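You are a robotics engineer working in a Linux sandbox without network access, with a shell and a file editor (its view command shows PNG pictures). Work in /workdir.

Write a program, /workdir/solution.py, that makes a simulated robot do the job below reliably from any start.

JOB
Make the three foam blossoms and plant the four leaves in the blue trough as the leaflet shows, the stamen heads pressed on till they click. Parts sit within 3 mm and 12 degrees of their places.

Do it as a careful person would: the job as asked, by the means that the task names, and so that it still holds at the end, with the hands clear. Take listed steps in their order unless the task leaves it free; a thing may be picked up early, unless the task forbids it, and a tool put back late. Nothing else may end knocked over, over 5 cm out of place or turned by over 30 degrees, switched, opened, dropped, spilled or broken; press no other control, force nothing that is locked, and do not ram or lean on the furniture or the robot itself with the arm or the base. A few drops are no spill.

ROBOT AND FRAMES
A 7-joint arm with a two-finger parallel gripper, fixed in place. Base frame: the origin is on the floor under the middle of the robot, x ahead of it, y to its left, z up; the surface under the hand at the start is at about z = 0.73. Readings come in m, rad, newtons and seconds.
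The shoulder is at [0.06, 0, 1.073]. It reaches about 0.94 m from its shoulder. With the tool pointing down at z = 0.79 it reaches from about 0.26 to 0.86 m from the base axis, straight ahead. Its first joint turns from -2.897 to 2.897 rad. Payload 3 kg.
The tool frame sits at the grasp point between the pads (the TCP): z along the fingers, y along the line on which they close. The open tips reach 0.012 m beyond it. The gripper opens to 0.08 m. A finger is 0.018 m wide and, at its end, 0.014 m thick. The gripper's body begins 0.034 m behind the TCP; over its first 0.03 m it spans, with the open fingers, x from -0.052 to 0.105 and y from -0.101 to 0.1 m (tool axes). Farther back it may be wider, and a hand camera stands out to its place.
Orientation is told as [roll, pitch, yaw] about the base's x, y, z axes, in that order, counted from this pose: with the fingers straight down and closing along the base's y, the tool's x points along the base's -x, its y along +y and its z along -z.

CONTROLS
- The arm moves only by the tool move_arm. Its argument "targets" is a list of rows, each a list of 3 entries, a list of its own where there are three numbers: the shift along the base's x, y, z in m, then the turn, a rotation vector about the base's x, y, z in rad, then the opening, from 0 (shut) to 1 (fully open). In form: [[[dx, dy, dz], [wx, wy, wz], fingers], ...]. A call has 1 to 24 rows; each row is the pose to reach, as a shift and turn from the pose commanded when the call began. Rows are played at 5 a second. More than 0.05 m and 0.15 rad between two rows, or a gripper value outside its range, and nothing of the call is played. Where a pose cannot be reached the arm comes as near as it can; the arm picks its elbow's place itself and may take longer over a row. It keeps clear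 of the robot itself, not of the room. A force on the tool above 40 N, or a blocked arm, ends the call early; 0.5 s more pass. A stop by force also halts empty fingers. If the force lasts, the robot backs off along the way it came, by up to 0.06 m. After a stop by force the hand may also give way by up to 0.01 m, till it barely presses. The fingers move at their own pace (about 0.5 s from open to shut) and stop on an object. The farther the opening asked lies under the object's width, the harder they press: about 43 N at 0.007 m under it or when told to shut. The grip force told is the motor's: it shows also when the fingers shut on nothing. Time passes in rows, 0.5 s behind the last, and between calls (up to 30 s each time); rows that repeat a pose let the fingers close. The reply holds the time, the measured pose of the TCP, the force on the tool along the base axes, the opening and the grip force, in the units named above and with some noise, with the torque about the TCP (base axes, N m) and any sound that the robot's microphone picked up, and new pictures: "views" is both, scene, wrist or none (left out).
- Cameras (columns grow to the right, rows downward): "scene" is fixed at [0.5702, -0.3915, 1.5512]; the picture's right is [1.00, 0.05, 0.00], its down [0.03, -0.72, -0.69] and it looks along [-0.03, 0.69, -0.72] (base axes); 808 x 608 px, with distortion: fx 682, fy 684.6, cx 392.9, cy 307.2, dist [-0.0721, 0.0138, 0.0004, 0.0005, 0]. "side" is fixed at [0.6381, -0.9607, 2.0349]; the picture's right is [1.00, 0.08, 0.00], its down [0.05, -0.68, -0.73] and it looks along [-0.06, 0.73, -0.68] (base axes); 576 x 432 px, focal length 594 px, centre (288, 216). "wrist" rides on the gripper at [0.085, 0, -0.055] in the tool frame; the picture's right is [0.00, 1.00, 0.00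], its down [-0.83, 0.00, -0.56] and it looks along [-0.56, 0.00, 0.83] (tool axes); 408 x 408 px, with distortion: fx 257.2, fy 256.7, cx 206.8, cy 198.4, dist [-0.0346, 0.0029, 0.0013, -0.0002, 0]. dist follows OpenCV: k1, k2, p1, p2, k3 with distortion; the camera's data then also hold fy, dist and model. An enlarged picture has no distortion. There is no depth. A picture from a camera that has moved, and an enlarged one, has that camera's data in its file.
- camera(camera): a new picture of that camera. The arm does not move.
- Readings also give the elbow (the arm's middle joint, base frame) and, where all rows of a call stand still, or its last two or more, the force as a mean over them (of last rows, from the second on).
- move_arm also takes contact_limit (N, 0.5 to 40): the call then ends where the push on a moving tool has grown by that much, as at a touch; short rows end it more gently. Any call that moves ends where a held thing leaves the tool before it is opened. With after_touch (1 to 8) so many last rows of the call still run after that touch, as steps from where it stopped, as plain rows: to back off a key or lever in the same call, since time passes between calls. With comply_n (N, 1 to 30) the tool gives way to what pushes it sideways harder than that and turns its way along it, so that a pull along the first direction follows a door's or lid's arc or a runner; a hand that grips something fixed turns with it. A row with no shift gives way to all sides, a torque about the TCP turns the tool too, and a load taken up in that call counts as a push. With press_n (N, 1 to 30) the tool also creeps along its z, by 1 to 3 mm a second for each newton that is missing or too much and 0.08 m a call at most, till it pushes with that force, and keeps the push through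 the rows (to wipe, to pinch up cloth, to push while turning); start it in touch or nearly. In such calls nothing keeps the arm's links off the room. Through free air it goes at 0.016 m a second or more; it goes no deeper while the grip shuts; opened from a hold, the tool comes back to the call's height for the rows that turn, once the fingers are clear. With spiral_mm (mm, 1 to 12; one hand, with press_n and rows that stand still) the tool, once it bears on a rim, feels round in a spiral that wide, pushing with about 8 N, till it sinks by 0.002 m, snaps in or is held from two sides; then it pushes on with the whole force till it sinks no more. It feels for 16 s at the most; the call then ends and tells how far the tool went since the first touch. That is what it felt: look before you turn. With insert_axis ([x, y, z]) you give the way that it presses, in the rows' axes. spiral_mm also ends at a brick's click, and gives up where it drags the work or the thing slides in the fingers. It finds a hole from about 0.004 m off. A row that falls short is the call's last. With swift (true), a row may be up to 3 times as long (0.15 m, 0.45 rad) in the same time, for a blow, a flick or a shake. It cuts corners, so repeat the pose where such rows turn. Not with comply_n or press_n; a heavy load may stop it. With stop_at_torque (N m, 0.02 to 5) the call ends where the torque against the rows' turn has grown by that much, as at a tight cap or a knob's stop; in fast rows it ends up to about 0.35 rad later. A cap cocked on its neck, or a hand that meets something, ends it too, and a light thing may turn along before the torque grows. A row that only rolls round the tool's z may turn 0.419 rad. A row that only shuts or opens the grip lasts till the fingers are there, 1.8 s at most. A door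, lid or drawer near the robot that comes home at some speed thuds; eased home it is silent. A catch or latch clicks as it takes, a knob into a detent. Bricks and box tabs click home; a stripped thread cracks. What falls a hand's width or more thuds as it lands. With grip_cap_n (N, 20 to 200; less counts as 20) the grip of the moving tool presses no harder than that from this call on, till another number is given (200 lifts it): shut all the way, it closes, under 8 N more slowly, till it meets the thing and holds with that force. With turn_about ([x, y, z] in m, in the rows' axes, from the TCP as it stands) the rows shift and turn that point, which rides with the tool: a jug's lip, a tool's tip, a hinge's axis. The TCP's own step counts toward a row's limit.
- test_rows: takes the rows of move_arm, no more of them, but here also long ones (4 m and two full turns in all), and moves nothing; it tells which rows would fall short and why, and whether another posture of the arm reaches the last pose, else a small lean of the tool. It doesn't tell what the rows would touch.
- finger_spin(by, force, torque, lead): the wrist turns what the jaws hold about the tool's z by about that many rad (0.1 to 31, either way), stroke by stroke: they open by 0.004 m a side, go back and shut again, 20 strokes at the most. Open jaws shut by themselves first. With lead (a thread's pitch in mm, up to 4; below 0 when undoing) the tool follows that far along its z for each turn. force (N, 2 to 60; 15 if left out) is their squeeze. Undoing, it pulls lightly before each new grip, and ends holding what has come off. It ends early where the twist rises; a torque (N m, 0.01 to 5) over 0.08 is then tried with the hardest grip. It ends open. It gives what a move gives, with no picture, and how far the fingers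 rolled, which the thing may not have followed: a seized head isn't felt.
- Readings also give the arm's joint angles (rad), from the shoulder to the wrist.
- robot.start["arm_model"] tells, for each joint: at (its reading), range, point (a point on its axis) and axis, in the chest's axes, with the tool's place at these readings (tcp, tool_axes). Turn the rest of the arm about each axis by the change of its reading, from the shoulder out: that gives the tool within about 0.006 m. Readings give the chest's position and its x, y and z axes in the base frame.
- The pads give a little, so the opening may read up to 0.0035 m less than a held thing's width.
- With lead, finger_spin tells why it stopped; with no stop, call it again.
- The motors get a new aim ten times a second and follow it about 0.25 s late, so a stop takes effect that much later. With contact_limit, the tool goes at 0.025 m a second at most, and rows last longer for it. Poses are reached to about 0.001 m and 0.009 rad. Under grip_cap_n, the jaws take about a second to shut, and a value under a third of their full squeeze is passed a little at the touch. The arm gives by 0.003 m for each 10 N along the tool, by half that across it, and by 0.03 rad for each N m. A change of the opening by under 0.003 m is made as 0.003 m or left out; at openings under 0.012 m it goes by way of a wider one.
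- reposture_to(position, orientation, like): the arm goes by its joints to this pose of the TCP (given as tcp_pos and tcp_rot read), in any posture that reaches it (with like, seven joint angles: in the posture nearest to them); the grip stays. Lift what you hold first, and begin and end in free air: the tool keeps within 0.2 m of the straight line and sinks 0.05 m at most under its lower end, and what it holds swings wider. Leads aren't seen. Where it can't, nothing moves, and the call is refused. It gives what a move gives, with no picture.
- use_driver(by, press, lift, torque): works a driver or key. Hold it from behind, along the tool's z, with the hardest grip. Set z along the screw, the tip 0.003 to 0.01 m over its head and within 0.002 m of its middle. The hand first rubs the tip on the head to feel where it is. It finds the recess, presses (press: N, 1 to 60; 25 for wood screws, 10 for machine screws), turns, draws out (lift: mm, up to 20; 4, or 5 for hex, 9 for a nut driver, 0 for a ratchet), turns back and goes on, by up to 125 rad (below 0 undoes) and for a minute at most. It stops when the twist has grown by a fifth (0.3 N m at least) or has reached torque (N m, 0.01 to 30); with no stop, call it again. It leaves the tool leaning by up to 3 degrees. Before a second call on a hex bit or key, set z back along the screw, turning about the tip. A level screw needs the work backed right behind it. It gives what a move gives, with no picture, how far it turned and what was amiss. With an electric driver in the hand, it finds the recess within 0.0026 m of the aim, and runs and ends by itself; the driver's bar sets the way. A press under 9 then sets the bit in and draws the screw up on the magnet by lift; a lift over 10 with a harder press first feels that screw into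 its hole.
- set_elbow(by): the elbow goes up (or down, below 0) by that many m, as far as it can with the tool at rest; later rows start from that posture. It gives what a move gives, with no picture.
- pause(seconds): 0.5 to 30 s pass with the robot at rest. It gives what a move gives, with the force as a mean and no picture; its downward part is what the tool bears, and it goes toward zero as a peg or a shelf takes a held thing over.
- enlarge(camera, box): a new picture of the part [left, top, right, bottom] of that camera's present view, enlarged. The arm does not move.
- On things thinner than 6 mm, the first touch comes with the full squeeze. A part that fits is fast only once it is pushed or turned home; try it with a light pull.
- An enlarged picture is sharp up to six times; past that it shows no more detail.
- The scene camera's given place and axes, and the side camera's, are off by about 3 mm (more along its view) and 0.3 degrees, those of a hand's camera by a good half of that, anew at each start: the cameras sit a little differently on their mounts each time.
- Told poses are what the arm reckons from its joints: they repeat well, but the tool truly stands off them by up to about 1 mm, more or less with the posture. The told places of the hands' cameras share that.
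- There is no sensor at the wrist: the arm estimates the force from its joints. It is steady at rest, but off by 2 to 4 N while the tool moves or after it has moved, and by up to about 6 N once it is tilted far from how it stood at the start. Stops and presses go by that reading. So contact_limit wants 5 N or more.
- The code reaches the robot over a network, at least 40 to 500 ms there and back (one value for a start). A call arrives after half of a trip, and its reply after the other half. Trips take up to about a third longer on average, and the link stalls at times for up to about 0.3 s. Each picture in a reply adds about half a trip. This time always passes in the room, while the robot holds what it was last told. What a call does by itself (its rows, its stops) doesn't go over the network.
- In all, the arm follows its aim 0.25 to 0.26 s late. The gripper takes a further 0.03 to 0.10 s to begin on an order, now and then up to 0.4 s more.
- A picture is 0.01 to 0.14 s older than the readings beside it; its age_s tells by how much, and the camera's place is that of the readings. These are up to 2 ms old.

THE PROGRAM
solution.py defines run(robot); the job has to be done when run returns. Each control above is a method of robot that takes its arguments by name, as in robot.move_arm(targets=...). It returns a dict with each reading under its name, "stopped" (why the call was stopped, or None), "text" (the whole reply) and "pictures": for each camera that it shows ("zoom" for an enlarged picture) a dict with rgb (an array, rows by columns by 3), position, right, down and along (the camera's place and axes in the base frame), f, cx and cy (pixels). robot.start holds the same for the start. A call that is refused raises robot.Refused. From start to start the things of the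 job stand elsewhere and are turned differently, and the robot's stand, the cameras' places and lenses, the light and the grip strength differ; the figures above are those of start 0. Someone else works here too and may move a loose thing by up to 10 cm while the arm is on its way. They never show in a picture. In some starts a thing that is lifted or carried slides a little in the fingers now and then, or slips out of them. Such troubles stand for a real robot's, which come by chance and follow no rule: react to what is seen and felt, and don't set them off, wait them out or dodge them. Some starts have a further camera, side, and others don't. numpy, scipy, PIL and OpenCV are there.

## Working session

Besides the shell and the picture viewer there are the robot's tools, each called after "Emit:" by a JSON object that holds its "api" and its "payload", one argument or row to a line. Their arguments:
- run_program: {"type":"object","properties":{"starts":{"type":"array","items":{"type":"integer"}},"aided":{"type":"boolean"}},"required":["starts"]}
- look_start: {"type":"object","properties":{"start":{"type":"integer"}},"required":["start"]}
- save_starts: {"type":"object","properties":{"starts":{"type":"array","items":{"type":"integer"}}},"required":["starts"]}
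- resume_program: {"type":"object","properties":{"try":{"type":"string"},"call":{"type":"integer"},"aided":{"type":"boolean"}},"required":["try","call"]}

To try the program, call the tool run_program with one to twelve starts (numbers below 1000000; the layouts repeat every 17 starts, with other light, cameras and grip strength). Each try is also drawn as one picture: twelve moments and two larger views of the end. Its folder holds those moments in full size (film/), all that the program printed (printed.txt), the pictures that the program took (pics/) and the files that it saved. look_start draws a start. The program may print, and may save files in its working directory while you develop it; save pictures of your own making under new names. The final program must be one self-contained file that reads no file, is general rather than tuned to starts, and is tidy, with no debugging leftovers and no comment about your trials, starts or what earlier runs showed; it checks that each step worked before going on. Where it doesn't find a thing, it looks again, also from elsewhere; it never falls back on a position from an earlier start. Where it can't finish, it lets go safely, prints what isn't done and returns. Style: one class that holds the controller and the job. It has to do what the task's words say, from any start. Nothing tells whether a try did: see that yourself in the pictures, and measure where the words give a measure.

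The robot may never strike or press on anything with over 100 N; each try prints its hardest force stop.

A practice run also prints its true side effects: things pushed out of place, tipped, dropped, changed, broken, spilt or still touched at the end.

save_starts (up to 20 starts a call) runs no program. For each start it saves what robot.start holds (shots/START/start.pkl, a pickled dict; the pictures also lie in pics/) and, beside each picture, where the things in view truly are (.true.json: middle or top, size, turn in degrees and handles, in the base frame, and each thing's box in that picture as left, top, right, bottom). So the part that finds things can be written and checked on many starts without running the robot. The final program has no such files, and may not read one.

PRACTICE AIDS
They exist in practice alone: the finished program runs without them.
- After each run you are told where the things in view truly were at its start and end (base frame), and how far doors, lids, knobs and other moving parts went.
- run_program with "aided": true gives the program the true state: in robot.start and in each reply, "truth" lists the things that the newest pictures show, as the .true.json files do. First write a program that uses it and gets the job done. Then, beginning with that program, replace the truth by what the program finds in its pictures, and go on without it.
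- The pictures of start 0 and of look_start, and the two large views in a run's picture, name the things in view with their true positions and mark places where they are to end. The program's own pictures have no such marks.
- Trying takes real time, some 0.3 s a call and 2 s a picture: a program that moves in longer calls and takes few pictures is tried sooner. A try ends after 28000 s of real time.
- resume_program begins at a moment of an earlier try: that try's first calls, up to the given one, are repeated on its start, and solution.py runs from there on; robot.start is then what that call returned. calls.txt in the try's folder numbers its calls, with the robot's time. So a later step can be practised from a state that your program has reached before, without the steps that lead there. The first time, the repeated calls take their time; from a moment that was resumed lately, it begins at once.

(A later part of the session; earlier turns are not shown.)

```bash
cd /workdir && cat src/j_grasp.py src/q_job.py
```

```text
# ---------------------------------------------------------------- ways to hold the parts (mm and degrees)

PAD, SIGHT_TO_PADS = box_corners(FINGER[0])[:, ::2], unit([-85, 0, 63])


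def pinches(sides, leans, pasts, lows):
    """Tool poses in a part's frame that close across its axis, each with the camera on either hand: coming from a
    side, leaning so far off the axis, the pads reaching so far past the axis and so low along it."""
    side, lean, past, low = [a.ravel() for a in np.meshgrid(sides, leans, pasts, lows)]
    tools, rounds = np.tile(np.eye(4), (2, len(side), 1, 1))
    tools[:, :3, :3] = Rotation.from_rotvec(np.outer(np.radians(lean), [0, 1, 0])).as_matrix() @ POINTING_DOWN[:3, :3]
    tools[:, :3:2, 3] = np.column_stack([-past, low]) * MM - (tools[:, :3:2, :3:2] @ PAD.T).min(2)
    rounds[:, :3, :3] = Rotation.from_rotvec(np.outer(np.radians(side), UP)).as_matrix()
    return np.concatenate([rounds @ tools, rounds @ tools @ spin(180)])


def grasp_set(tools, cost, width, grip, spread):
    """Grasps of a place that wide, with the opening that holds it and the one with which the hand comes and goes."""
    return [Record(tools=tools, cost=cost + np.zeros(len(tools)), width=width * MM, grip=grip * MM, spread=spread * MM,
                   askew=np.eye(4))]


def shank_grasps(span, width, grip, spread, lows):
    """Grasps of a round shank between two heights; the more of it lies on the pads, the better."""
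    tools = pinches(0, range(0, 181, 10), (2.2, 3.4, 4.8, 8), lows)
    axis = carried(inverse(tools), np.outer(np.arange(*span, 0.5) * MM, UP))
    axis[..., 1] = 7 * MM
    covered = (np.clip(-box_gap(axis, FINGER[0]) / (4 * MM), 0, 1) ** 2).sum(1) / 2
    tools, cost = tools[covered > 0.7], 5 / (0.7 + covered[covered > 0.7])
    return [grasp_set(spin(side) @ tools, cost, width, grip, spread)[0] for side in range(0, 360, 10)]


def stalk_grasps():
    """Grasps of the leaf's shank with which the fingers keep off the blade even as they sink into the foam."""
    grasps = joined(shank_grasps((0, 17), 12, 0, 21, (-17, -14, -11, -9.6, -8.4, -7.2, -5, -3, 1, 3, 6)))
    points = mesh([blade("leaf")], 1).points
    root = points[np.abs(points[:, 0] - 7.5 * MM) < 2.6 * MM]
    gaps = [points_gap(tools, 6.3 * MM, 0.012, root) for tools in np.array_split(grasps.tools, 50)]
    return [chosen(grasps, np.concatenate(gaps) > 0)]


def brush_grasps():
    """Grasps of the stamen head's brush with which the camera sees it from the side, and so how it leans."""
    grasps = joined(shank_grasps((11, 23), 17, 0, 25, (0, 3, 6, 9, 11)))
    aside = np.degrees(np.arccos(np.abs(grasps.tools[:, 2, :3] @ SIGHT_TO_PADS)))
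    return rated(grasps, np.where(aside > 20, (np.maximum(0, 60 - aside) / 25) ** 2, np.inf))


def blade_grasps():
    """Grasps of the leaf by the faces of its blade, from all round."""
    tools = [pose(np.array([radius, 0, height]) * MM) @ turn([0, -np.radians(slope), 0]) @ spin(side)
             @ turn([np.pi / 2, 0, 0]) @ pose(UP * (past * MM - PAD_TIP)) @ spin(flip)
             for radius, height, slope in ((17, 19, 23), (27, 22.5, 16), (37, 24.5, 8)) for side in range(0, 360, 10)
             for past in (-2, 2) for flip in (0, 180)]
    return grasp_set(np.array(tools), 1, 1.5, 0, 16)


def rough_grasps(points, T):
    """Pinches at any slant with the widest of a part's points on the pads: good enough to move it where there is room."""
    turns = np.array([spin(yaw) @ POINTING_DOWN @ turn([roll, pitch, 0]) for yaw in range(0, 360, 10)
                      for roll in np.linspace(-0.36, 0.36, 7) for pitch in np.linspace(-0.75, 0.75, 11)])
    tools = inverse(pose(axes=T[:3, :3])) @ turns
    local = points @ tools[:, :3, :3]
    ends = [np.average(local, 1, np.exp(side * local[..., 1:2] / (0.4 * MM)) * np.ones(3)) for side in (-1, 1)]
    span, middle = np.abs(ends[1] - ends[0]) / MM, (ends[0] + ends[1]) / 2
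    skew, grasps = np.hypot(span[:, 0], span[:, 2]) / span[:, 1], []
    for aside in (-6, -3, 0, 3, 6):
        for past in (1.5, 2.5, 4, 6):
            margin = np.minimum(PAD_HALF / MM - abs(aside) - span[:, 0] / 2, past - span[:, 2] / 2)
            good = (margin > 0) & (skew < 0.5)
            placed = tools[good]
            placed[:, :3, 3] = np.einsum("nij,nj->ni", placed[:, :3, :3], middle[good] + [aside * MM, 0, past * MM - PAD_TIP])
            width = span[good, 1] + 0.8
            grasps += grasp_set(placed, 4 * skew[good] + 3 / (1 + margin[good]), width, 0.86 * width, width + 6)
    return joined(grasps)


def slanted(grasps, rolls, yaws):
    """The grasps with the pads set askew and the fingers opened just enough: the part comes into line as they close."""
    pivot, skewed = pose(UP * 0.008), []
    for roll, yaw in [(roll, yaw) for roll in rolls for yaw in yaws]:
        width = grasps.width + 0.016 * np.hypot(roll, yaw) ** 1.3 * np.where(grasps.width < 3 * MM, 1.8, 1)
        askew = pivot @ turn([roll, 0, yaw]) @ inverse(pivot)
        skewed.append(Record(tools=grasps.tools @ askew, askew=askew, grip=grasps.grip, width=width, spread=width + 6 * MM,
                             cost=grasps.cost + 1 + 3 * np.hypot(roll, yaw)))
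    return joined(skewed)


def makeshift_grasps(part):
    """Sets of grasps, each less sure than the last, for a part that is hard to get at."""
    if part.kind != "leaf":
        yield rough_grasps(MODELS[part.kind].hull, part.pose)
        return
    yield slanted(GRASPS["leaf"], (-0.4, 0, 0.4), (-0.4, 0, 0.4))
    yield slanted(joined(blade_grasps()), np.linspace(-0.5, 0.5, 11), np.linspace(-0.8, 0.8, 9))
    points = mesh([blade("leaf")], 1).points
    yield joined([rough_grasps(spread_out(points[np.abs(points[:, 0] - radius * MM) < 4 * MM], 40), part.pose)
                  for radius in (17, 23, 29, 36)])


def rim_grasps(side, low, width, grip, aside=0.0):
    """Grasps of a layer by its rim: upright, and, for one that lies on its face, from its back."""
    grasps = []
    for lean, height in [(lean, low - lean / 12) for lean in (0, 9, 18, 27)] + [(180, -5), (168, -7), (156, -8)]:
        past = (PAD_HALF * abs(np.cos(np.radians(lean))) + 0.006 * np.sin(np.radians(lean))) / MM
        tools = np.concatenate([pinches(np.arange(5) * 72 + side + half, lean, past + sign * aside, height + up)
                                for half, sign in ((0, -1), (180, 1)) for up in (0, 1.5)])
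        for roll in (0, -9, 9):
            cost = (min(lean, 180 - lean) / 22) ** 2 + abs(roll) / 8 + 0.1 * (tools[:, 2, 3] - tools[:, 2, 3].min()) / MM
            grasps += grasp_set(tools @ pose(UP * 0.005) @ turn([np.radians(roll), 0, 0]) @ pose(UP * -0.005), cost,
                                width, grip, 1.05 * width + 10)
    return grasps


def joined(grasps):
    return Record(**{name: np.concatenate([np.resize(getattr(each, name), (len(each.tools), *shape)) for each in grasps])
                     for name, shape in dict(tools=(4, 4), askew=(4, 4), cost=(), width=(), grip=(), spread=()).items()})


def chosen(grasps, index):
    return Record(**{name: values[index] for name, values in vars(grasps).items()})


def rated(grasps, cost):
    """The grasps with a further cost, less those for which it is endless."""
    return chosen(Record(**{**vars(grasps), "cost": grasps.cost + cost}), np.isfinite(cost))


def clear_of(kind, grasps):
    """Those grasps with which the fingers keep off the rest of the part as they come and as they close."""
    points, gaps = spread_out(MODELS[kind].points, 200), [[]]
    for first in range(0, len(grasps.cost), 500):
        some = chosen(grasps, slice(first, first + 500))
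        closed = np.maximum(some.width + 2 * MM, 5.5 * MM)
        gaps.append(np.min([points_gap(some.tools @ pose(UP * -back), some.spread if back else closed, some.spread, points)
                            for back in (0, 0.012, 0.024)], 0))
    gap = np.concatenate(gaps)
    return rated(grasps, np.where(gap > 0, np.maximum(0, 1 - gap / MM), np.inf))


GRASPS = dict(
    calyx=joined(rim_grasps(0, 3.2, 32.6, 29.7, 1)), large=joined(rim_grasps(90, 4, 56.5, 47)),
    medium=joined(rim_grasps(90, 6, 47, 39)), small=joined(rim_grasps(90, 7, 38.3, 33.2)),
    leaf=clear_of("leaf", joined(stalk_grasps() + blade_grasps())),
    head=brush_grasps())


def pinch_point(kind, seat):
    """The point of a part, seated so in the fingers, about which it may swivel."""
    if kind == "leaf":
        return inverse(seat)[:3, 3]
    points = MODELS[kind].hull
    return np.mean([np.average(points, 0, np.exp(side * apply(seat, points)[:, 1] / MM)) for side in (-1, 1)], 0)


def without_holes(view, trough):
    """The view with the trough's holes blanked out, as their rims would pass for the end of a leaf's pin."""
    depth = view.depth.copy()
    for hole in HOLES:
        rim = apply(trough, [np.r_[hole, 0] * MM + 6.5 * MM * bearing(degrees) for degrees in range(0, 360, 30)])
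        if in_picture(view, pixels(view, rim)).any():
            cv2.fillConvexPoly(depth, pixels(view, rim).astype(np.int32), 0)
    return Record(**{**vars(view), "depth": depth})


def held_fit(kind, seat, view, squash):
    """Fits a part in the fingers, which may have slid down or swivelled from its seat there. The picture tells little
    of a head's or calyx's distance, so that is left to the seat."""
    leaf, axes, pivot = kind == "leaf", view.tool[:3, :3], pinch_point(kind, seat)
    ways = dict(leaf=dict(shift=2), calyx=dict(shift=(0.1, 1, 1), axes=axes),
                head=dict(shift=(1.2, 1.2, 0.15), reaches=FINE_REACHES)).get(kind, dict(shift=(1.2, 1.2, 0.8)))
    best, good = Record(fit=-1), dict(leaf=0.86, calyx=0.86, head=0.7).get(kind, 0.78)
    for drop, tip in [(drop, tip) for drop in (0, 3, 6, 10, -3) for tip in (0, -0.15, 0.15, -0.3, 0.3, -0.47, 0.47)]:
        guess = nudged(view.tool @ seat, np.r_[-UP * drop * MM, axes[:, 1] * tip], pivot)
        fit = Record(pose=guess)
        for _ in range(1 + leaf):
            fit = refine(MODELS[kind], fit.pose, [view], tilt=6, twist=6, pivot=pivot, axis=axes[:, 1], squash=squash,
                         squash_doubt=0.1 * squash + 1e-5, **ways)
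        if fit.fit > best.fit + (0.01 if leaf else 0.05):
            best = Record(**vars(fit), seat=inverse(view.tool) @ (fit.pose if leaf else guess))
        if best.fit > good:
            break
    return best


def lean_cost(arm, tools):
    """A first, quick rating of the tool's poses: upright is best; out of reach or in the table won't do."""
    cost, index = np.full(len(tools), np.inf), np.flatnonzero((tools[:, 2, 2] < 0) & within_reach(arm, tools))
    ends = carried(tools[index], np.array([(-PAD_HALF, 0, PAD_TIP), (PAD_HALF, 0, PAD_TIP), (0.1, 0, -0.05)]))
    index = index[room_gap(ends).min(1) > 0]
    cost[index] = (np.degrees(np.arccos(np.minimum(-tools[index, 2, 2], 1))) / 60) ** 2
    return cost


def backed_off(tools, share=1.0):
    """The poses drawn back along the fingers: twice as far if these lie low, as then a leaf's blade may rest on them."""
    out = np.array(tools)
    out[..., :3, 3] -= out[..., :3, 2] * share * APPROACH * (1 + (out[..., 2:3, 2] > -0.5))
    return out


def between_pads(tools, spread, points):
    """Whether the fingers would catch one of the points as they close, at each pose."""
    local = (points - tools[:, None, :3, 3]) @ tools[:, :3, :3]
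    return np.any((np.abs(local[..., 1]) < spread[:, None] / 2) & (box_gap(local * [1, 0, 1], FINGER[0]) < MM), 1)


def crowding_cost(tools, spread, fixed, loose):
    """Rates the room that the open hand has at the poses, and on its way out along the fingers."""
    cost = np.zeros(len(tools))
    for share, wanted in ((0, 0.5), (0.17, 2.5), (0.5, 4), (1, 6)):
        left = np.flatnonzero(np.isfinite(cost))
        for index in np.array_split(left, len(left) // 2000 + 1):
            out = backed_off(tools[index], share)
            gap, brush = hand_gap(out, spread[index], fixed) / MM, nearby_gap(out, spread[index], loose) / MM
            cost[index] += np.where((gap > 0.3) & (brush > -5),
                                    np.maximum(0, 1 - gap / wanted) + np.maximum(0, 1 - brush / 3) ** 2, np.inf)
    return cost


# ---------------------------------------------------------------- where the parts go

APPROACH, HOVER, HEAD_HEIGHT = 35 * MM, 9 * MM, 24.7 * MM
LANE = boxes((-150, 150, 50, 160, -60, 100))[0]
# Where to try for a hole or a pin, one after another: along the camera's sight and across it.
TRIES = np.array([(0, 0), (1, 0), (0.3, 1.3), (0.3, -1.3), (-1.3, 0), (2.3, 0)]) * MM
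SEATS = dict(calyx=0, large=11.9, medium=18.5, small=25.3, head=32.5)
# How high over its seat a part may be let go (mm), the best first.
RELEASES = dict(leaf=(0,), calyx=(1.5, 4, 7), large=(3, 6, 9), medium=(3, 6, 9), small=(3, 6, 8), head=(1.6,))
# How a part may be laid down, and what that costs. A layer let go on its edge drops on its back.
RESTS = dict(leaf=[(turn([side * np.radians(tilt), 0, 0]) @ spin(side * roll), cost) for side in (-1, 1)
                   for tilt, roll, cost in ((90, 20, 0), (90, 5, 2), (110, 10, 3), (130, 10, 4), (65, 15, 3))],
             head=[(turn([0, 1.48, 0]) @ spin(roll), 0) for roll in range(0, 360, 20)],
             **dict.fromkeys(LAYERS, [(np.eye(4), 0)] + [(turn([0, tilt, 0]) @ spin(roll), 2 + 2 * tilt)
                                                         for tilt in (0.9, 1.25, 1.5) for roll in range(0, 72, 18)]))


def make_slots():
    """The places of all parts, in the leaflet's order. The left leaf is the last, as its hole is the best stand."""
    slots = [Record(kind="leaf", name=f"leaf {k + 1}", mouth=0.0,
                    pose=pose(np.r_[HOLES[k], 0] * MM) @ spin(LEAF_HEADINGS[k])) for k in (3, 2, 1, 0)]
    return slots + [Record(kind=kind, name=f"{NAMES[kind]} of blossom {k + 1}", mouth=(z + PIN_LENGTH) * MM,
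                           pose=pose(np.array([x, y, z + SEATS[kind]]) * MM) @ spin(LAYER_HEADINGS.get(kind, 0)))
                    for kind in SEATS for k, (x, y, z) in enumerate(STEMS)]


def make_target(T, cost, role, mouth):
    """A pose in which to let a part go, the way out from there, and how far along it the part comes to the mouth."""
    return Record(pose=T, cost=cost, role=role, rise=max(0.0, mouth - T[2, 3]), way=UP if role == "rest" else T[:3, 2])


def is_at(kind, T, place):
    """Whether a part is near enough to its place; a stamen head may still be waiting to be pressed on."""
    tilt, twist = tilt_and_twist(kind, T, place)
    return distance(T, place) < (3.2 if kind == "head" else 2.2) * MM and np.hypot(tilt, 1.3 * twist) < 10.5


def home_targets(slot, trough):
    mouth = slot.mouth + (LEAF_PIN if slot.kind == "leaf" else 0)
    return [make_target(shifted(trough @ slot.pose, UP * height * MM) @ spin(yaw), 0.4 * k, "home", mouth)
            for k, height in enumerate(RELEASES[slot.kind]) for yaw in range(0, 360, max(20, SYMMETRY[slot.kind]))]


def stand_targets(trough):
    """A leaf stuck into a hole, if need be leaning; best turned so that it can be taken again from above."""
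    targets, above = [], pinches(180, 0, 3.6, 6)
    for place in (pose(np.r_[hole, 0] * MM) @ spin(yaw) for hole in HOLES for yaw in range(0, 360, 20)):
        cramped = hand_gap(place @ above, 0.021, STEM_POINTS).max() < 3 * MM
        targets += [make_target(trough @ place @ turn(bearing(side * 110 + 90) * np.radians(tilt)),
                                2 + 3 * cramped + (tilt / 10) ** 2, "stand", LEAF_PIN)
                    for tilt, side in [(0, 1)] + [(tilt, side) for tilt in (5, 9, 12, 16) for side in (-1, 1)]]
    return targets


def pairings(targets, grasps, pairs):
    """For numbered pairs of a target and a grasp: the tool's poses, and how far a leaf must stay out of a stand
    for the pads to clear the soil."""
    target, grasp = np.divmod(pairs, len(grasps.cost))
    tools = targets.poses[target] @ grasps.tools[grasp]
    lowest = tools[:, 2, 3] + PAD_TIP * tools[:, 2, 2] - np.abs(tools[:, 2, :2]) @ [PAD_HALF, 0.017]
    lifts = np.maximum(0.5 * MM, MM - lowest) * targets.stands[target]
    tools[:, :3, 3] += lifts[:, None] * targets.poses[target, :3, 2]
    return tools, lifts


def rest_targets(part, spots):
    """The part laid down at the spots, in a handy way or else as it lies now."""
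    targets = []
    for rest, cost in RESTS[part.kind] + [(pose(axes=part.pose[:3, :3]), 6)]:
        points = apply(rest, MODELS[part.kind].hull)
        resting = shifted(rest, -np.r_[points[:, :2].mean(0), points[:, 2].min()])
        targets += [make_target(pose(spot + UP * drop * MM) @ spin(yaw) @ resting, 15 + cost + 0.3 * k + drop / 2, "rest", -1)
                    for k, spot in enumerate(spots) for yaw in range(0, 360, 60) for drop in (1.2, 5)]
    return targets

    # ------------------------------------------------------------ planning

    def free_spots(self, near):
        """A few clear places on the mat, away from all that is tall, and in easy reach."""
        spots = np.array([(x, y, MAT[2, 1]) for x in np.arange(-0.37, 0.34, 0.02) for y in np.arange(-0.14, 0.09, 0.02)])
        spots, points = spots[support_height(spots) == MAT[2, 1]], np.concatenate([EDGES, self.things()])
        low, tall = [cKDTree(some[:, :2]).query(spots[:, :2])[0] for some in (points, points[points[:, 2] > -0.01])]
        reach = np.linalg.norm((spots - self.arm.points[0])[:, :2], axis=1)
        cost = (np.maximum(0, 0.05 - low) * 100 + np.maximum(0, 0.11 - tall) * 40 + np.maximum(0.08, np.abs(reach - 0.58)) * 12
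                + np.linalg.norm(spots - near, axis=1))
        best = []
        for _ in range(3):
            best.append(spots[cost.argmin()])
            cost += np.linalg.norm(spots - best[-1], axis=1) < 0.07
        return best

    def targets(self, slot, part):
        """The poses in which the part might be let go: in its place, or where it can be taken better."""
        others = cKDTree(np.concatenate([self.fixed_points(), self.loose_points(part)]))
        aside = part.rests + (stand_targets(self.trough) if part.kind == "leaf" else [])
        aside = [target for target in aside if others.query(part_points(part, target.pose))[0].min() > 0.008]
        return aside + (home_targets(slot, self.trough) if slot.name else [])

    def reach_costs(self, tools):
        """Postures for the poses, and their costs; the hand must also get away from there, upwards and backwards."""
        postures, cost = self.best_postures(tools, self.things())
        for away in (shifted(tools, UP * 0.045), backed_off(tools)):
            after, reached = solve(self.arm, away, postures, 10)
            cost += np.where(reached & (np.abs(after - postures).max(1) < 0.6), strain(self.arm, after) / 2, np.inf)
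        return postures, cost

    def best_placing(self, part, grasps, targets):
        """The cheapest pair of a grasp and a target, with the arm's postures for taking and for setting down."""
        count, best, held = len(grasps.cost), Record(cost=np.inf), part is self.held
        table = Record(poses=np.array([each.pose for each in targets]), stands=np.array([each.role == "stand" for each in targets]))
        cost = np.add.outer([target.cost for target in targets], grasps.cost).ravel()
        for first in range(0, len(cost), 20000):
            pairs = np.arange(first, min(first + 20000, len(cost)))
            tools, lifts = pairings(table, grasps, pairs)
            cost[pairs] += lean_cost(self.arm, tools) + np.where(lifts < (12 if held else 10.5) * MM, 0.04 * (lifts / MM) ** 2, np.inf)
        order, fixed, loose = np.flatnonzero(np.isfinite(cost)), self.fixed_points(), self.loose_points(part)
        first, taking = np.tile(self.posture, (count, 1)), np.full(count, 0 if held else np.nan)
        for batch in np.array_split(order[np.argsort(cost[order])], len(order) // 150 + 1):
            if not len(batch) or cost[batch[0]] > best.cost - 0.8:
                break
            batch = batch[~np.isinf(taking[batch % count])]
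            cost[batch] += crowding_cost(pairings(table, grasps, batch)[0], grasps.spread[batch % count], fixed, loose)
            batch = batch[np.argsort(cost[batch])[:min(50, np.sum(cost[batch] < best.cost))]]
            if not len(batch):
                continue
            new = np.unique(batch[np.isnan(taking[batch % count])] % count)
            if len(new):
                first[new], taking[new] = self.reach_costs(part.pose @ grasps.tools[new])
            tools, lifts = pairings(table, grasps, batch)
            last, setting = self.reach_costs(tools)
            total = cost[batch] + taking[batch % count] + setting
            if total.min() < best.cost:
                k = total.argmin()
                target, grasp = Record(**vars(targets[batch[k] // count])), batch[k] % count
                target.pose, target.rise = shifted(target.pose, target.way * lifts[k]), target.rise - lifts[k]
                best = Record(cost=total[k], grasp=chosen(grasps, grasp), target=target, first=first[grasp], last=last[k])
        return best if best.cost < np.inf else None

    def possible(self, part, grasps):
        """Those of the grasps for which there is room; one that would catch another part too is a last resort."""
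        place = shifted(part.pose, UP * np.clip(-room_gap(apply(part.pose, MODELS[part.kind].vertices)).min(), -MM, MM))
        grasps, loose = rated(grasps, lean_cost(self.arm, place @ grasps.tools)), self.loose_points(part)
        grasps = rated(grasps, crowding_cost(place @ grasps.tools, grasps.spread, self.fixed_points(), loose))
        near = loose[np.linalg.norm(loose - middle_of(part), axis=1) < 0.045]
        penalty = 8 if self.setbacks(part) > 2 else np.inf
        return rated(grasps, np.where(between_pads(place @ grasps.tools, grasps.spread, near), penalty, 0))

    def plan(self, part, slot):
        """The grasp that takes the part farthest towards its place. After setbacks, chance has a say."""
        part.rests = rest_targets(part, self.free_spots(middle_of(part)))
        targets, whim = self.targets(slot, part), self.random.normal(size=(3, 3)) * min(1.2, 0.4 * self.setbacks(part))
        grasps = self.possible(part, GRASPS[part.kind])
        placing = self.best_placing(part, rated(grasps, np.sum(grasps.tools[:, :3, :3] * whim, (1, 2))), targets)
        for grasps in makeshift_grasps(part) if not placing else []:
            grasps = self.possible(part, grasps)
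            grasps = rated(grasps, np.sum(grasps.tools[:, :3, :3] * whim, (1, 2)))
            if part.kind == "leaf":
                grasps = clear_of("leaf", grasps)
            placing = self.best_placing(part, chosen(grasps, np.argsort(grasps.cost)[:600]),
                                        [target for target in targets if target.role == "rest"])
            if placing:
                break
        if not placing:
            raise Trouble(f"no way to take the {NAMES[part.kind]}")
        return placing

    def setbacks(self, part):
        return sum(np.linalg.norm(point - middle_of(part)) < 0.03 for point in self.awkward)
```

```bash
cd /workdir && cat src/r_hand.py src/z_run.py dbg.py chk26.py t1.py ev.sh
```

```text
    # ------------------------------------------------------------ handling

    def go(self, goal, posture):
        """Goes through free air to the pose, in a posture like the given one."""
        self.travel(solve(self.arm, goal, posture[None], 12)[0][0])
        if not self.move(goal, rest=1):
            raise Trouble("the hand met something")

    def come_over(self, point):
        """Brings the tool to the point, pointing down."""
        tools = np.array([pose(point) @ spin(yaw) @ POINTING_DOWN for yaw in range(0, 360, 30)])
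        postures, cost = self.best_postures(tools, self.things())
        cost += 9 * (hand_gap(tools, self.opening, self.things()) < 0)
        self.go(tools[cost.argmin()], postures[cost.argmin()])

    def take(self, part, placing):
        """Has a last look at the part from just over it, grips it and lifts it."""
        grasp, name = placing.grasp, NAMES[part.kind]
        self.set_fingers(grasp.spread)
        self.go(part.pose @ grasp.tools @ pose(UP * -APPROACH), placing.first)
        view, flat = behind(self.snap(middle_of(part), 0.045), self.others(part)), self.lies_flat(part)
        fit = refine(MODELS[part.kind], part.pose, [view], (2.5, 1.5, 1, 0.7, 0.5), shift=(0.6, 0.6, 0.15), tilt=0.4, twist=1,
                     axes=np.eye(3) if flat else None)
        if fit.fit < 0.55:
            raise Trouble(f"the {name} is not where it was")
        part.pose, goal = fit.pose, fit.pose @ grasp.tools
        lowest = room_gap(apply(goal, np.concatenate([box_corners(box) for box in finger_boxes(self.opening)]))).min()
        goal = shifted(goal, UP * np.clip(0.5 * MM - lowest, 0, 2 * MM))
        self.align(goal @ pose(UP * -0.02))
        if not self.move(goal, 0.005, 1, contact_limit=10) and distance(self.tool, goal) > 3 * MM:
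            self.move(goal @ pose(UP * -APPROACH), 0.008)
            raise Trouble(f"the fingers met something beside the {name}")
        self.set_fingers(grasp.grip)
        self.loose = [other for other in self.loose if other is not part]
        self.held, part.grasp = part, grasp
        part.in_hand = part.seat = grasp.askew @ inverse(self.tool) @ part.pose
        self.move(shifted(self.tool, UP * 0.02), 0.005)
        self.move(shifted(self.tool, UP * 0.025), 0.012, 1)
        self.study_held()

    def gripping(self):
        return self.reply["finger_force"] > 0.45 and self.reply["grip_width"] > 0.4 * MM

    def study_held(self):
        """Measures how the part sits in the fingers; gives how far it has shifted there."""
        part, before, width = self.held, self.held.in_hand, self.reply["grip_width"]
        part.pose = self.tool @ before
        if not self.gripping():
            raise Trouble(f"the {NAMES[part.kind]} is not in the fingers")
        view = behind(self.snap(middle_of(part), 0.022 if part.kind == "head" else 0.04), self.others())
        by_shank = part.kind == "leaf" and 4 * MM < width < SHANK
        squash = 0.93 - width / (SHANK if by_shank else part.grasp.width) if by_shank or part.kind in LAYERS else 0
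        fit = held_fit(part.kind, part.seat, without_holes(view, self.trough), max(0, squash))
        if fit.fit < 0.5:
            raise Trouble(f"the {NAMES[part.kind]} can't be made out in the fingers")
        part.in_hand, part.seat = inverse(view.tool) @ fit.pose, fit.seat
        if by_shank and abs(part.in_hand[1, 2]) < 0.12:
            part.in_hand = pose(part.in_hand[:3, 3] * [1, 0, 1], frame(part.in_hand[:3, 2] * [1, 0, 1], part.in_hand[:3, 0]))
        part.pose = view.tool @ part.in_hand
        return distance(before, part.in_hand) + 0.012 * np.linalg.norm(rotation_between(before, part.in_hand))

    def hover(self, slot, aside):
        """Brings the held part over the best target that its seat in the fingers allows."""
        part, measured = self.held, False
        for tries_left in range(5, -1, -1):
            grasp = Record(tools=inverse(part.in_hand)[None], cost=np.zeros(1), spread=part.grasp.spread[None])
            placing = self.best_placing(part, grasp, self.targets(slot, part))
            if not placing:
                raise Trouble(f"no way to set the {NAMES[part.kind]} down")
            target = placing.target
            self.go(shifted(target.pose, target.way * (target.rise + HOVER)) @ inverse(part.in_hand), placing.last)
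            if self.study_held() > 2 * MM and tries_left:
                continue
            slack = np.zeros(3) if target.role == "rest" else self.slack(target.pose[:3, 3])
            if slack is not None or measured or not tries_left:
                break
            self.follow_trough()
            measured = True
        aside = frame(target.way, (self.tool @ self.camera)[:3, 2])[:, :2] @ aside
        target.pose = shifted(target.pose, (0 if slack is None else slack) - aside)
        self.align(shifted(target.pose, target.way * (target.rise + HOVER)) @ inverse(part.in_hand))
        return target

    def lower(self, target):
        """Lowers the held part to the target. False, and back up, if it missed the pin or the hole:
        foam then gives way in the fingers, while a head stops the hand."""
        part, start = self.held, self.tool
        goal = target.pose @ inverse(part.in_hand)
        if target.rise > 0:
            entered = shifted(goal, target.way * max(0.0, target.rise - 4.5 * MM))
            self.move(entered, 0.004, 1, contact_limit=7)
            if distance(self.tool, entered) > 2.5 * MM or part.kind != "head" and self.study_held() > 3 * MM:
                self.move(start, 0.005, 1)
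                self.study_held()
                return False
        self.move(goal, 0.005, 1, contact_limit=7)
        return True

    def press(self, slot):
        """Presses on the stamen head with the tips of the shut fingers, step by step, till it clicks."""
        self.set_fingers(0)
        top = (self.trough @ slot.pose)[:3, 3] + UP * (HEAD_HEIGHT + PAD_TIP)
        self.come_over(top + UP * 0.015)
        self.move(shifted(self.tool, top + UP * 0.005 - self.tool[:3, 3]), 0.005, 2)
        clicks, idle, steps = self.clicks, self.reply["wrist_force"][2], 0
        while (self.clicks == clicks and steps < 13 and self.reply["wrist_force"][2] - idle < 30
               and self.tool[2, 3] > top[2] - 0.006 and not self.reply["stopped"]):
            self.step(-2 * MM)
            steps += 1
        self.step(steps * 2 * MM + 0.015)

    def let_go(self):
        part = self.held
        self.set_fingers(part.grasp.spread)
        self.held, part.pose = None, self.tool @ part.in_hand
        self.loose.append(part)
        self.move(backed_off(self.tool), 0.008, 1)

    def put(self, slot):
        """Sets the held part down in the slot or on its way there, and gives the target."""
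        for aside in TRIES:
            target = self.hover(slot, aside)
            if self.lower(target):
                self.let_go()
                return target
        raise Trouble(f"the {NAMES[self.held.kind]} keeps missing its place")

    def recover(self):
        """Gets the hand free and empty after a step that failed, and finds out where the part is."""
        part = self.held
        self.step(0.03, 4)
        if part and self.gripping():
            spot = self.free_spots(self.tool[:3, 3])[0]
            self.come_over(spot + UP * 0.075)
            lowest = min(part_points(part, self.tool @ part.in_hand)[:, 2].min(), self.tool[2, 3] - PAD_TIP)
            self.move(shifted(self.tool, UP * (spot[2] + 0.004 - lowest)), 0.005, 1, contact_limit=6)
            self.let_go()
            self.scan(spot)
        elif part:
            self.held = None
            self.set_fingers(part.grasp.spread + 0.01)
            known = sum(other.kind == part.kind and other.sure for other in self.loose)
            self.scan(middle_of(part) * [1, 1, 0] + UP * MAT[2, 1])
            if sum(other.kind == part.kind and other.sure for other in self.loose) <= known:
                self.survey()

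    # ------------------------------------------------------------ the job

    def lies_flat(self, part):
        point = part.pose[:3, 3]
        return (part.kind in LAYERS and part.sure and angle(part.pose[:3, 2], UP) < 6
                and abs(point[2] - support_height(point)) < 4 * MM and np.ptp(support_height(part_points(part))) == 0)

    def pick_out(self, slot):
        """A loose part for the slot, whose pose is known well enough to take it; first those in the way."""
        def effort(part):
            middle = middle_of(part)
            in_the_way = 20 * over_trough(part) + 2 * (box_gap(middle, LANE) < 0)
            return (0.5 * self.setbacks(part) + 0.2 * np.linalg.norm(middle - slot.pose[:3, 3])
                    + 3 * (not part.sure) - in_the_way)

        searches = 0
        for _ in range(12):
            choice = [part for part in self.loose if part.kind == slot.kind and part.sure
                      or not part.sure and COLOURS[part.kind] == COLOURS[slot.kind] and self.setbacks(part) < 3 + searches]
            if not choice:
                if searches == 2:
                    break
                searches += 1
                self.search()
                continue
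            part = min(choice, key=effort)
            point = middle_of(part)
            if self.lies_flat(part) and not self.setbacks(part):
                part.pose = levelled(part.pose, support_height(point))
                return part
            self.inspect(point)
            near = [part for part in self.loose if np.linalg.norm(middle_of(part) - point) < 0.042]
            found = [part for part in near if part.kind == slot.kind and part.sure]
            if found:
                return min(found, key=effort)
            self.awkward.append(point)
            if part.sure:
                self.scan(point)
        raise Missing(f"no {NAMES[slot.kind]} was found")

    def sits_well(self, part, slot, from_here=True):
        """Measures a part that was let go, if need be from two sides; whether it is in its place."""
        views, middle, head = [], apply(self.trough @ slot.pose, MODELS[part.kind].middle), part.kind == "head"
        for here in (from_here and not head, False):
            views.append(self.snap(middle, 0.04) if here else self.look(middle, 0.04, 0.14, views, (35, 50) if head else (60, 90)))
            slack = self.slack(middle)
            if slack is None and not here:
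                self.follow_trough()
                return self.sits_well(part, slot, False) if from_here else False
            place = shifted(self.trough @ slot.pose, np.zeros(3) if slack is None else slack)
            guesses = [place, part.pose] + [place @ spin(yaw) for yaw in (-14, 14, -28, 28) if not head]
            view = behind(views[-1], self.others(part))
            fit = max((refine(MODELS[part.kind], T, [view], FINE_REACHES if head else REACHES, shift=(1, 1, 0.3), tilt=3, twist=8)
                       for T in guesses), key=lambda fit: fit.fit)
            if fit.fit > 0.5:
                part.pose = fit.pose
                if is_at(part.kind, fit.pose, place):
                    return True
        return False

    def plant(self, part, slot):
        self.loose = [other for other in self.loose if other is not part]
        self.planted[slot.name], self.awkward = part, []

    def carry(self, slot):
        """Takes a part as far towards the slot as one grasp allows."""
        part, clicks = self.pick_out(slot), self.clicks
        if slot.name and is_at(part.kind, part.pose, self.trough @ slot.pose):
            return self.plant(part, slot)
        try:
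            placing = self.plan(part, slot)
        finally:
            self.awkward.append(middle_of(part))
        self.take(part, placing)
        if self.put(slot).role == "home" and (part.kind == "head" and self.clicks > clicks or self.sits_well(part, slot)):
            self.plant(part, slot)

    def review(self, slot):
        """Looks whether a part is still in its place; if it isn't, it counts as loose again."""
        if not self.sits_well(self.planted[slot.name], slot, False):
            self.loose.append(self.planted.pop(slot.name))

    def attempt(self, step, slot):
        """Tries a step. Where it fails, the hand is got free for the next."""
        for action in (lambda: step(slot), self.recover, self.recover):
            with suppress(Trouble, self.robot.Refused):
                return action()
        return self.recover()

    def fill(self, slot):
        """Brings a part to the slot, by way of other places where that takes a new grasp, and presses a head on."""
        clicks, presses = self.clicks, 0
        for tries in range(1, 28):
            if slot.name not in self.planted:
                self.attempt(self.carry if tries % 5 else self.clear_trough, slot)
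            elif slot.kind != "head" or self.clicks > clicks:
                return
            elif presses == 5:
                return print(f"No click was heard from the {slot.name}.")
            else:
                presses += 1
                self.attempt(self.press, slot)
                if self.clicks == clicks:
                    self.attempt(self.review, slot)
        raise Trouble(f"the {slot.name} could not be put in place")

    def set_aside(self, part):
        self.attempt(self.carry, Record(kind=part.kind, name=None, pose=part.pose))

    def clear_trough(self, slot):
        """Looks for parts that have fallen into the trough, and takes out those that the slot has no use for."""
        for x in (-0.08, 0.08):
            self.scan(apply(self.trough, (x, 0, 0)), 0.09)
        for part in [part for part in self.loose if part.sure and part.kind != slot.kind and over_trough(part)]:
            self.set_aside(part)

    def clear_lane(self):
        """Fetches the parts from behind the trough while the stems are bare, as the blossoms would bar the way."""
        for _ in range(8):
            behind = [part for part in self.loose if part.sure and part.kind != "calyx" and box_gap(middle_of(part), LANE) < 0]
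            if behind:
                self.set_aside(behind[0])

    def complete(self, kind):
        """Does one step of the leaflet, and makes good what has come out of place by its end."""
        slots = [slot for slot in make_slots() if slot.kind == kind]
        for _ in range(4):
            for slot in slots:
                if slot.name not in self.planted:
                    self.fill(slot)
            for slot in slots if kind != "head" else []:
                self.attempt(self.review, slot)
            if all(slot.name in self.planted for slot in slots):
                return
        raise Trouble(f"a {NAMES[kind]} does not stay in place")

    def build(self):
        try:
            self.find_trough()
            self.survey()
            self.complete("leaf")
            self.clear_lane()
            for kind in (*LAYERS, "head", "leaf"):
                self.complete(kind)
        except (Trouble, Missing, self.robot.Refused) as trouble:
            print(f"Stopped: {trouble}.")
        if self.held:
            with suppress(Trouble):
                self.move(shifted(self.tool, UP * (BENCH[2, 1] - self.tool[2, 3])), 0.005, contact_limit=6)
            self.set_fingers(self.held.grasp.spread)
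        self.step(0.04)
        undone = [slot.name for slot in make_slots() if slot.name not in self.planted]
        print("Not done: " + ", ".join(undone) if undone else "All parts are in place.")


def run(robot):
    Florist(robot).build()


import pickle,sys,time,traceback,os
np.set_printoptions(precision=4,suppress=True,linewidth=170)
cv2.setNumThreads(1)
_log=open('log.txt','w'); _t0=time.time(); _n=[0]; _last={}
def log(*a): print(*a,file=_log,flush=True)
def desc(T): return 'xyz%s yaw%.1f tilt%.1f'%(np.round(T[:3,3]/MM,1),heading(T[:3,0]),angle(T[:3,2],UP))
def pack(v):
    d=dict(vars(v)); d.pop('lab'); d.pop('owner',0); d['depth0']=cv2.imencode('.png',np.minimum(d.pop('depth')*1e4,65000).astype(np.uint16))[1]; d['rgb']=cv2.imencode('.png',v.rgb)[1]; return d
def show(view,items,text=''):
    im=view.rgb[...,::-1].copy()
    for k,(m,T) in enumerate(items):
        for u in contour(view,m,T)[1]: cv2.circle(im,tuple(np.round(u*8).astype(int).tolist()),4,[(0,0,255),(255,0,255),(255,128,0)][k%3],-1,cv2.LINE_AA,3)
    _n[0]+=1; cv2.putText(im,'%d %s'%(_n[0],text),(2,16),0,.6,(255,255,255),2); cv2.imwrite('d%03d.jpg'%_n[0],im); pickle.dump((pack(view),[T for m,T in items]),open('d%03d.pkl'%_n[0],'wb')); return 'd%03d'%_n[0]
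def state(f):
    r=f.reply; return '#%d t%.0f tcp%s ln%.0f w%.1f g%.1f F%s'%(f.robot.n,r['time_s'],np.round(f.tool[:3,3]/MM,1),angle(f.tool[:3,2],-UP),r['grip_width']/MM,r['finger_force'],np.round(f.world[:3,:3].T@r['wrist_force'],1))
def wrap(name,after=None,before=None,failed=None):
    old=getattr(Florist,name)
    def new(self,*a,**k):
        t=time.process_time()
        if before: before(self,*a,**k)
        try: r=old(self,*a,**k)
        except Trouble as e:
            if not hasattr(e,'seen'): e.seen=1; log('  !!',name,e,'|',state(self),failed(self,*a) if failed else '')
            raise
        if after: after(self,r,time.process_time()-t,*a,**k)
        return r
    setattr(Florist,name,new)
_refine=refine
def refine(*a,**k):
    r=_refine(*a,**k); F=_last.setdefault('fits',[]); F.append(Record(**vars(r),model=a[0],views=a[2])); del F[:-60]; return r
def _snap(f,r,*a,**k): _last['view']=r
wrap('snap',_snap)
def lastfits(kind):
    F=[f for f in _last.get('fits',[]) if f.model is MODELS[kind]]; return [f for f in F if f.views[-1].rgb is F[-1].views[-1].rgb]
def bestfit(kind='trough'): return max(lastfits(kind),key=lambda f:f.fit,default=Record(fit=0,pose=np.eye(4),squash=0,views=[_last['view']]))
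def showbest(kind,text):
    b=bestfit(kind); return 'fit%.2f n%d sq%.2f '%(b.fit,len(lastfits(kind)),b.squash)+' '.join(show(v,[(MODELS[kind],squashed(b.pose,v.tool[:3,1],b.squash)),(MODELS['trough'],v.screens[1][0])],text) for v in b.views)
wrap('plan',lambda f,r,t,part,slot: log(' plan %.1fs'%t,desc(part.pose),'->',r.target.role,desc(r.target.pose),'c%.1f'%r.cost,'G',np.round(r.grasp.tools[:3,3]/MM,1),'th%.0f ln%.0f w%.0f'%(angle(r.grasp.tools[:3,2],-UP),angle((part.pose@r.grasp.tools)[:3,2],-UP),r.grasp.width/MM)),failed=lambda f,p,s:desc(p.pose))
def _held(f,r,t):
    p=f.held; log('  held moved%.1f'%(r/MM),np.round(p.in_hand[:3,3]/MM,1),desc(p.pose),showbest(p.kind,'held'),state(f))
wrap('study_held',_held,failed=lambda f:showbest(f.held.kind,'held?'))
wrap('take',failed=lambda f,p,pl:showbest(p.kind,'take?'))
def _sort(f,r,t,views,point,radius):
    L=[p for p in f.loose if in_picture(views[-1],pixels(views[-1],middle_of(p)))]
    if radius==0: [show(v,[(MODELS[p.kind],p.pose) for p in L if p.sure],'look') for v in views]; return
    log(' look%d %.1fs'%(len(views),t),np.round(point/MM),' '.join('%s%s%s'%(p.kind,'' if p.sure else '?',np.round(middle_of(p)[:2]/MM).astype(int)) for p in L),[show(v,[(MODELS[p.kind],p.pose) for p in L if p.sure],'look') for v in views])
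wrap('sort_out',_sort)
wrap('survey',lambda f,r,t,*a: log('survey',{k:sum(p.kind==k and p.sure for p in f.loose) for k in COLOURS},'clues',sum(not p.sure for p in f.loose)))
wrap('find_leaflet',lambda f,r,t,v: log('leaflet',f.leaflet[0]/MM))
wrap('hover',lambda f,r,t,*a: log('  hover',r.role,desc(r.pose)))
wrap('lower',lambda f,r,t,T: log('  lower',r,state(f)))
wrap('press',lambda f,r,t,*a: log('  press',f.clicks,state(f)))
wrap('review',before=lambda f,slot: log(' review',slot.name,'#%d'%f.robot.n))
wrap('go'); wrap('put'); wrap('carry'); wrap('look')
wrap('sits_well',lambda f,r,t,p,slot,*a: log('  SITS' if r else '  !! sits badly','d%.1f a%.1f/%.1f'%(distance(p.pose,f.trough@slot.pose)/MM,*tilt_and_twist(p.kind,p.pose,f.trough@slot.pose)),desc(p.pose),showbest(p.kind,'sits')))
wrap('pick_out',before=lambda f,slot: (log('== %s cpu%.0f real%.0f'%(slot.name,time.process_time(),time.time()-_t0),state(f)),save(f)))
wrap('recover',lambda f,r,t: log('  recovered',state(f)))
wrap('travel')
wrap('slack',lambda f,r,t,*a: log('  slack',np.round(r/MM,1),'fit%.2f'%bestfit().fit) if r is not None else log('  NO SLACK',np.round(bestfit().pose[:3,3]/MM,1),showbest('trough','slack')))
wrap('follow_trough',lambda f,r,t: log('  TROUGH',desc(f.trough)))
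class Counted:
    def __init__(s,robot,n=0,start=None): s.r,s.n,s.Refused=robot,n,robot.Refused; s.start=start or robot.start
    def __getattr__(s,name):
        def call(**k):
            s.n+=1
            try: r=getattr(s.r,name)(**k)
            except s.Refused as e: log('    REFUSED',s.n,name,e,'from',np.array(getattr(s,'q',[])),'to',np.array(k.get('like',[])),np.array(k.get('position',[]))); raise
            if 'joint angles' in r: s.q=r['joint angles']
            if 'heard' in r['text']: log('    SOUND',s.n,[l for l in r['text'].split('\n') if 'heard' in l])
            if r.get('stopped'): log('    stop',s.n,r['stopped'][:90])
            return r
        return call
def save(f):
    d={k:v for k,v in vars(f).items() if k not in('robot','lens')}; d['reply']=None
    pickle.dump(d,open('s%04d.pkl'%f.robot.n,'wb'))
def restore(robot,run,n):
    st=pickle.load(open('/workdir/runs/%s/start.pkl'%run,'rb'))
    f=Florist(Counted(robot,n,st)); vars(f).update(pickle.load(open('/workdir/runs/%s/s%04d.pkl'%(run,n),'rb'))); f.note(f.robot.pause(seconds=.5)); pickle.dump(st,open('start.pkl','wb')); return f
def fresh(robot):
    st=dict(robot.start); st['pictures']={'wrist':st['pictures']['wrist'],'scene':None}; pickle.dump(st,open('start.pkl','wb')); return Florist(Counted(robot))
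def carry_on(f,kinds=("leaf","lane",*LAYERS,"head","leaf")):
    try:
        for kind in kinds: f.clear_lane() if kind=="lane" else f.complete(kind)
    except (Trouble,Missing) as e: log('GAVE UP',e); print('GAVE UP',e)
    f.step(.04)
    log('END',len(f.planted),state(f)); print('planted',len(f.planted))
from st import *
def cal_views(r,skip=0):
    n=int(sorted(glob.glob('runs/%s/s[0-9]*.pkl'%r))[0][-8:-4]); f=state(r,n)
    files=sorted(glob.glob('runs/%s/pics/*zoom.png'%r),key=lambda p:int(p.split('/')[-1].split('_')[0]))[skip:skip+8]
    V=[vfile(p) for p in files]
    for v in V:
        v.told=shifted(v.told,-f.bias); v.screens=[(v.told@inverse(f.camera),np.concatenate([finger_boxes(.08),PALM[:1]]))]
    return f,V
def scene_guess(r,name='001_scene'):
    v=vfile('runs/%s/pics/%s.png'%(r,name)); b=spotted_trough(v,np.eye(4)); return levelled(b.pose,SOIL_HEIGHT),b.fit
def w(T): return '%s %.2f'%(np.round(T[:3,3]/MM,1),heading(T[:3,0]))
if __name__=='__main__':
  for r,skip,name in [('037_start28',0,'001_scene'),('037_start28',8,'051_side'),('037_start20',0,'001_scene')]:
    f,V=cal_views(r,skip); W,fit=scene_guess(r,name); print(r,'guess',w(W),fit)
    V[0].eye=V[0].told; n=trough_near(V[0],W); W=levelled(n.pose,SOIL_HEIGHT); print(' near',w(n.pose),n.fit)
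    W2,M,fit=calibrate(V,W,np.eye(4),(5,3,2,1.2,.8,.5,.5)); print(' cal',w(W2),np.round(M[:3,3]/MM,1),fit,[round(edge_fit(MODELS['trough'],W2,[v]),2) for v in V])
    W=pose([.5406,.3703,.776])@spin(-45); W2,M,fit=calibrate(V,W,np.eye(4),(5,3,2,1.2,.8,.5,.5)); print(' from truth',w(W2),np.round(M[:3,3]/MM,1),np.round(Rotation.from_matrix(M[:3,:3]).as_rotvec()*1000,1),fit,[round(edge_fit(MODELS['trough'],W2,[v]),2) for v in V])
def run(robot):
    f=fresh(robot); f.find_trough(); f.survey(); carry_on(f)
# events per slot: ev.sh RUN
python3 - "$@" <<'P'
import sys,re
for run in sys.argv[1:]:
    out=[];cur=None;rev=False
    for l in open('runs/%s/log.txt'%run):
        if l.startswith('=='):
            n=re.sub(r' cpu.*','',l[3:].strip()); n=n.replace(' petal layer','').replace(' of blossom ','').replace('stamen ','').replace(' ',''); rev=False
            if n!=cur: out.append(' '+n[:2]+n[-1]+'#'+re.search(r'#(\d+)',l)[1]+':'); cur=n
            else: out.append(',')
        elif l.startswith(' review'): rev=True
        elif l.startswith(' plan'): out.append({'home':'H','stand':'S','rest':'R'}[re.search(r'-> (\w+)',l)[1]])
        elif 'hover' in l and '!!' not in l: out.append(l.split()[1][0])
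        elif 'lower False' in l: out.append('m')
        elif l.startswith('  press'): out.append('P')
        elif 'snap' in l: out.append('!')
        elif 'SITS' in l:
            d,t,w=map(float,re.search(r'd([\d.]+) a([\d.]+)/([\d.]+)',l).groups())
            out.append(('.' if rev else '=')+('%.1f/%.0f/%.0f'%(d,t,w) if d>2 or t>7.5 or w>4 else ''))
        elif 'sits badly' in l: out.append('(%sbad '%('rev ' if rev else '')+re.search(r' d([\d.]+ a[\d.]+/\d+)',l)[1]+')')
        elif '!!' in l: out.append('['+re.sub(r'the (leaf|calyx|stamen head|\w+ petal layer)','',' '.join(l.split('|')[0].split()[2:])).strip()[:16]+']')
        elif 'TROUGH' in l: out.append('T')
        elif 'thud' in l: out.append('*')
        elif 'REFUSED' in l: out.append('?')
        elif l.startswith('survey'): out.append('V')
        elif l.startswith('GAVE') or l.startswith('END'): out.append(' '+l.strip()[:14])
    s=''.join(out); s=re.sub(r' \w+#\d+:Hh=(P!|!P)?(?=[ .])',lambda m:' +',s)
    print(run,s)
P
```

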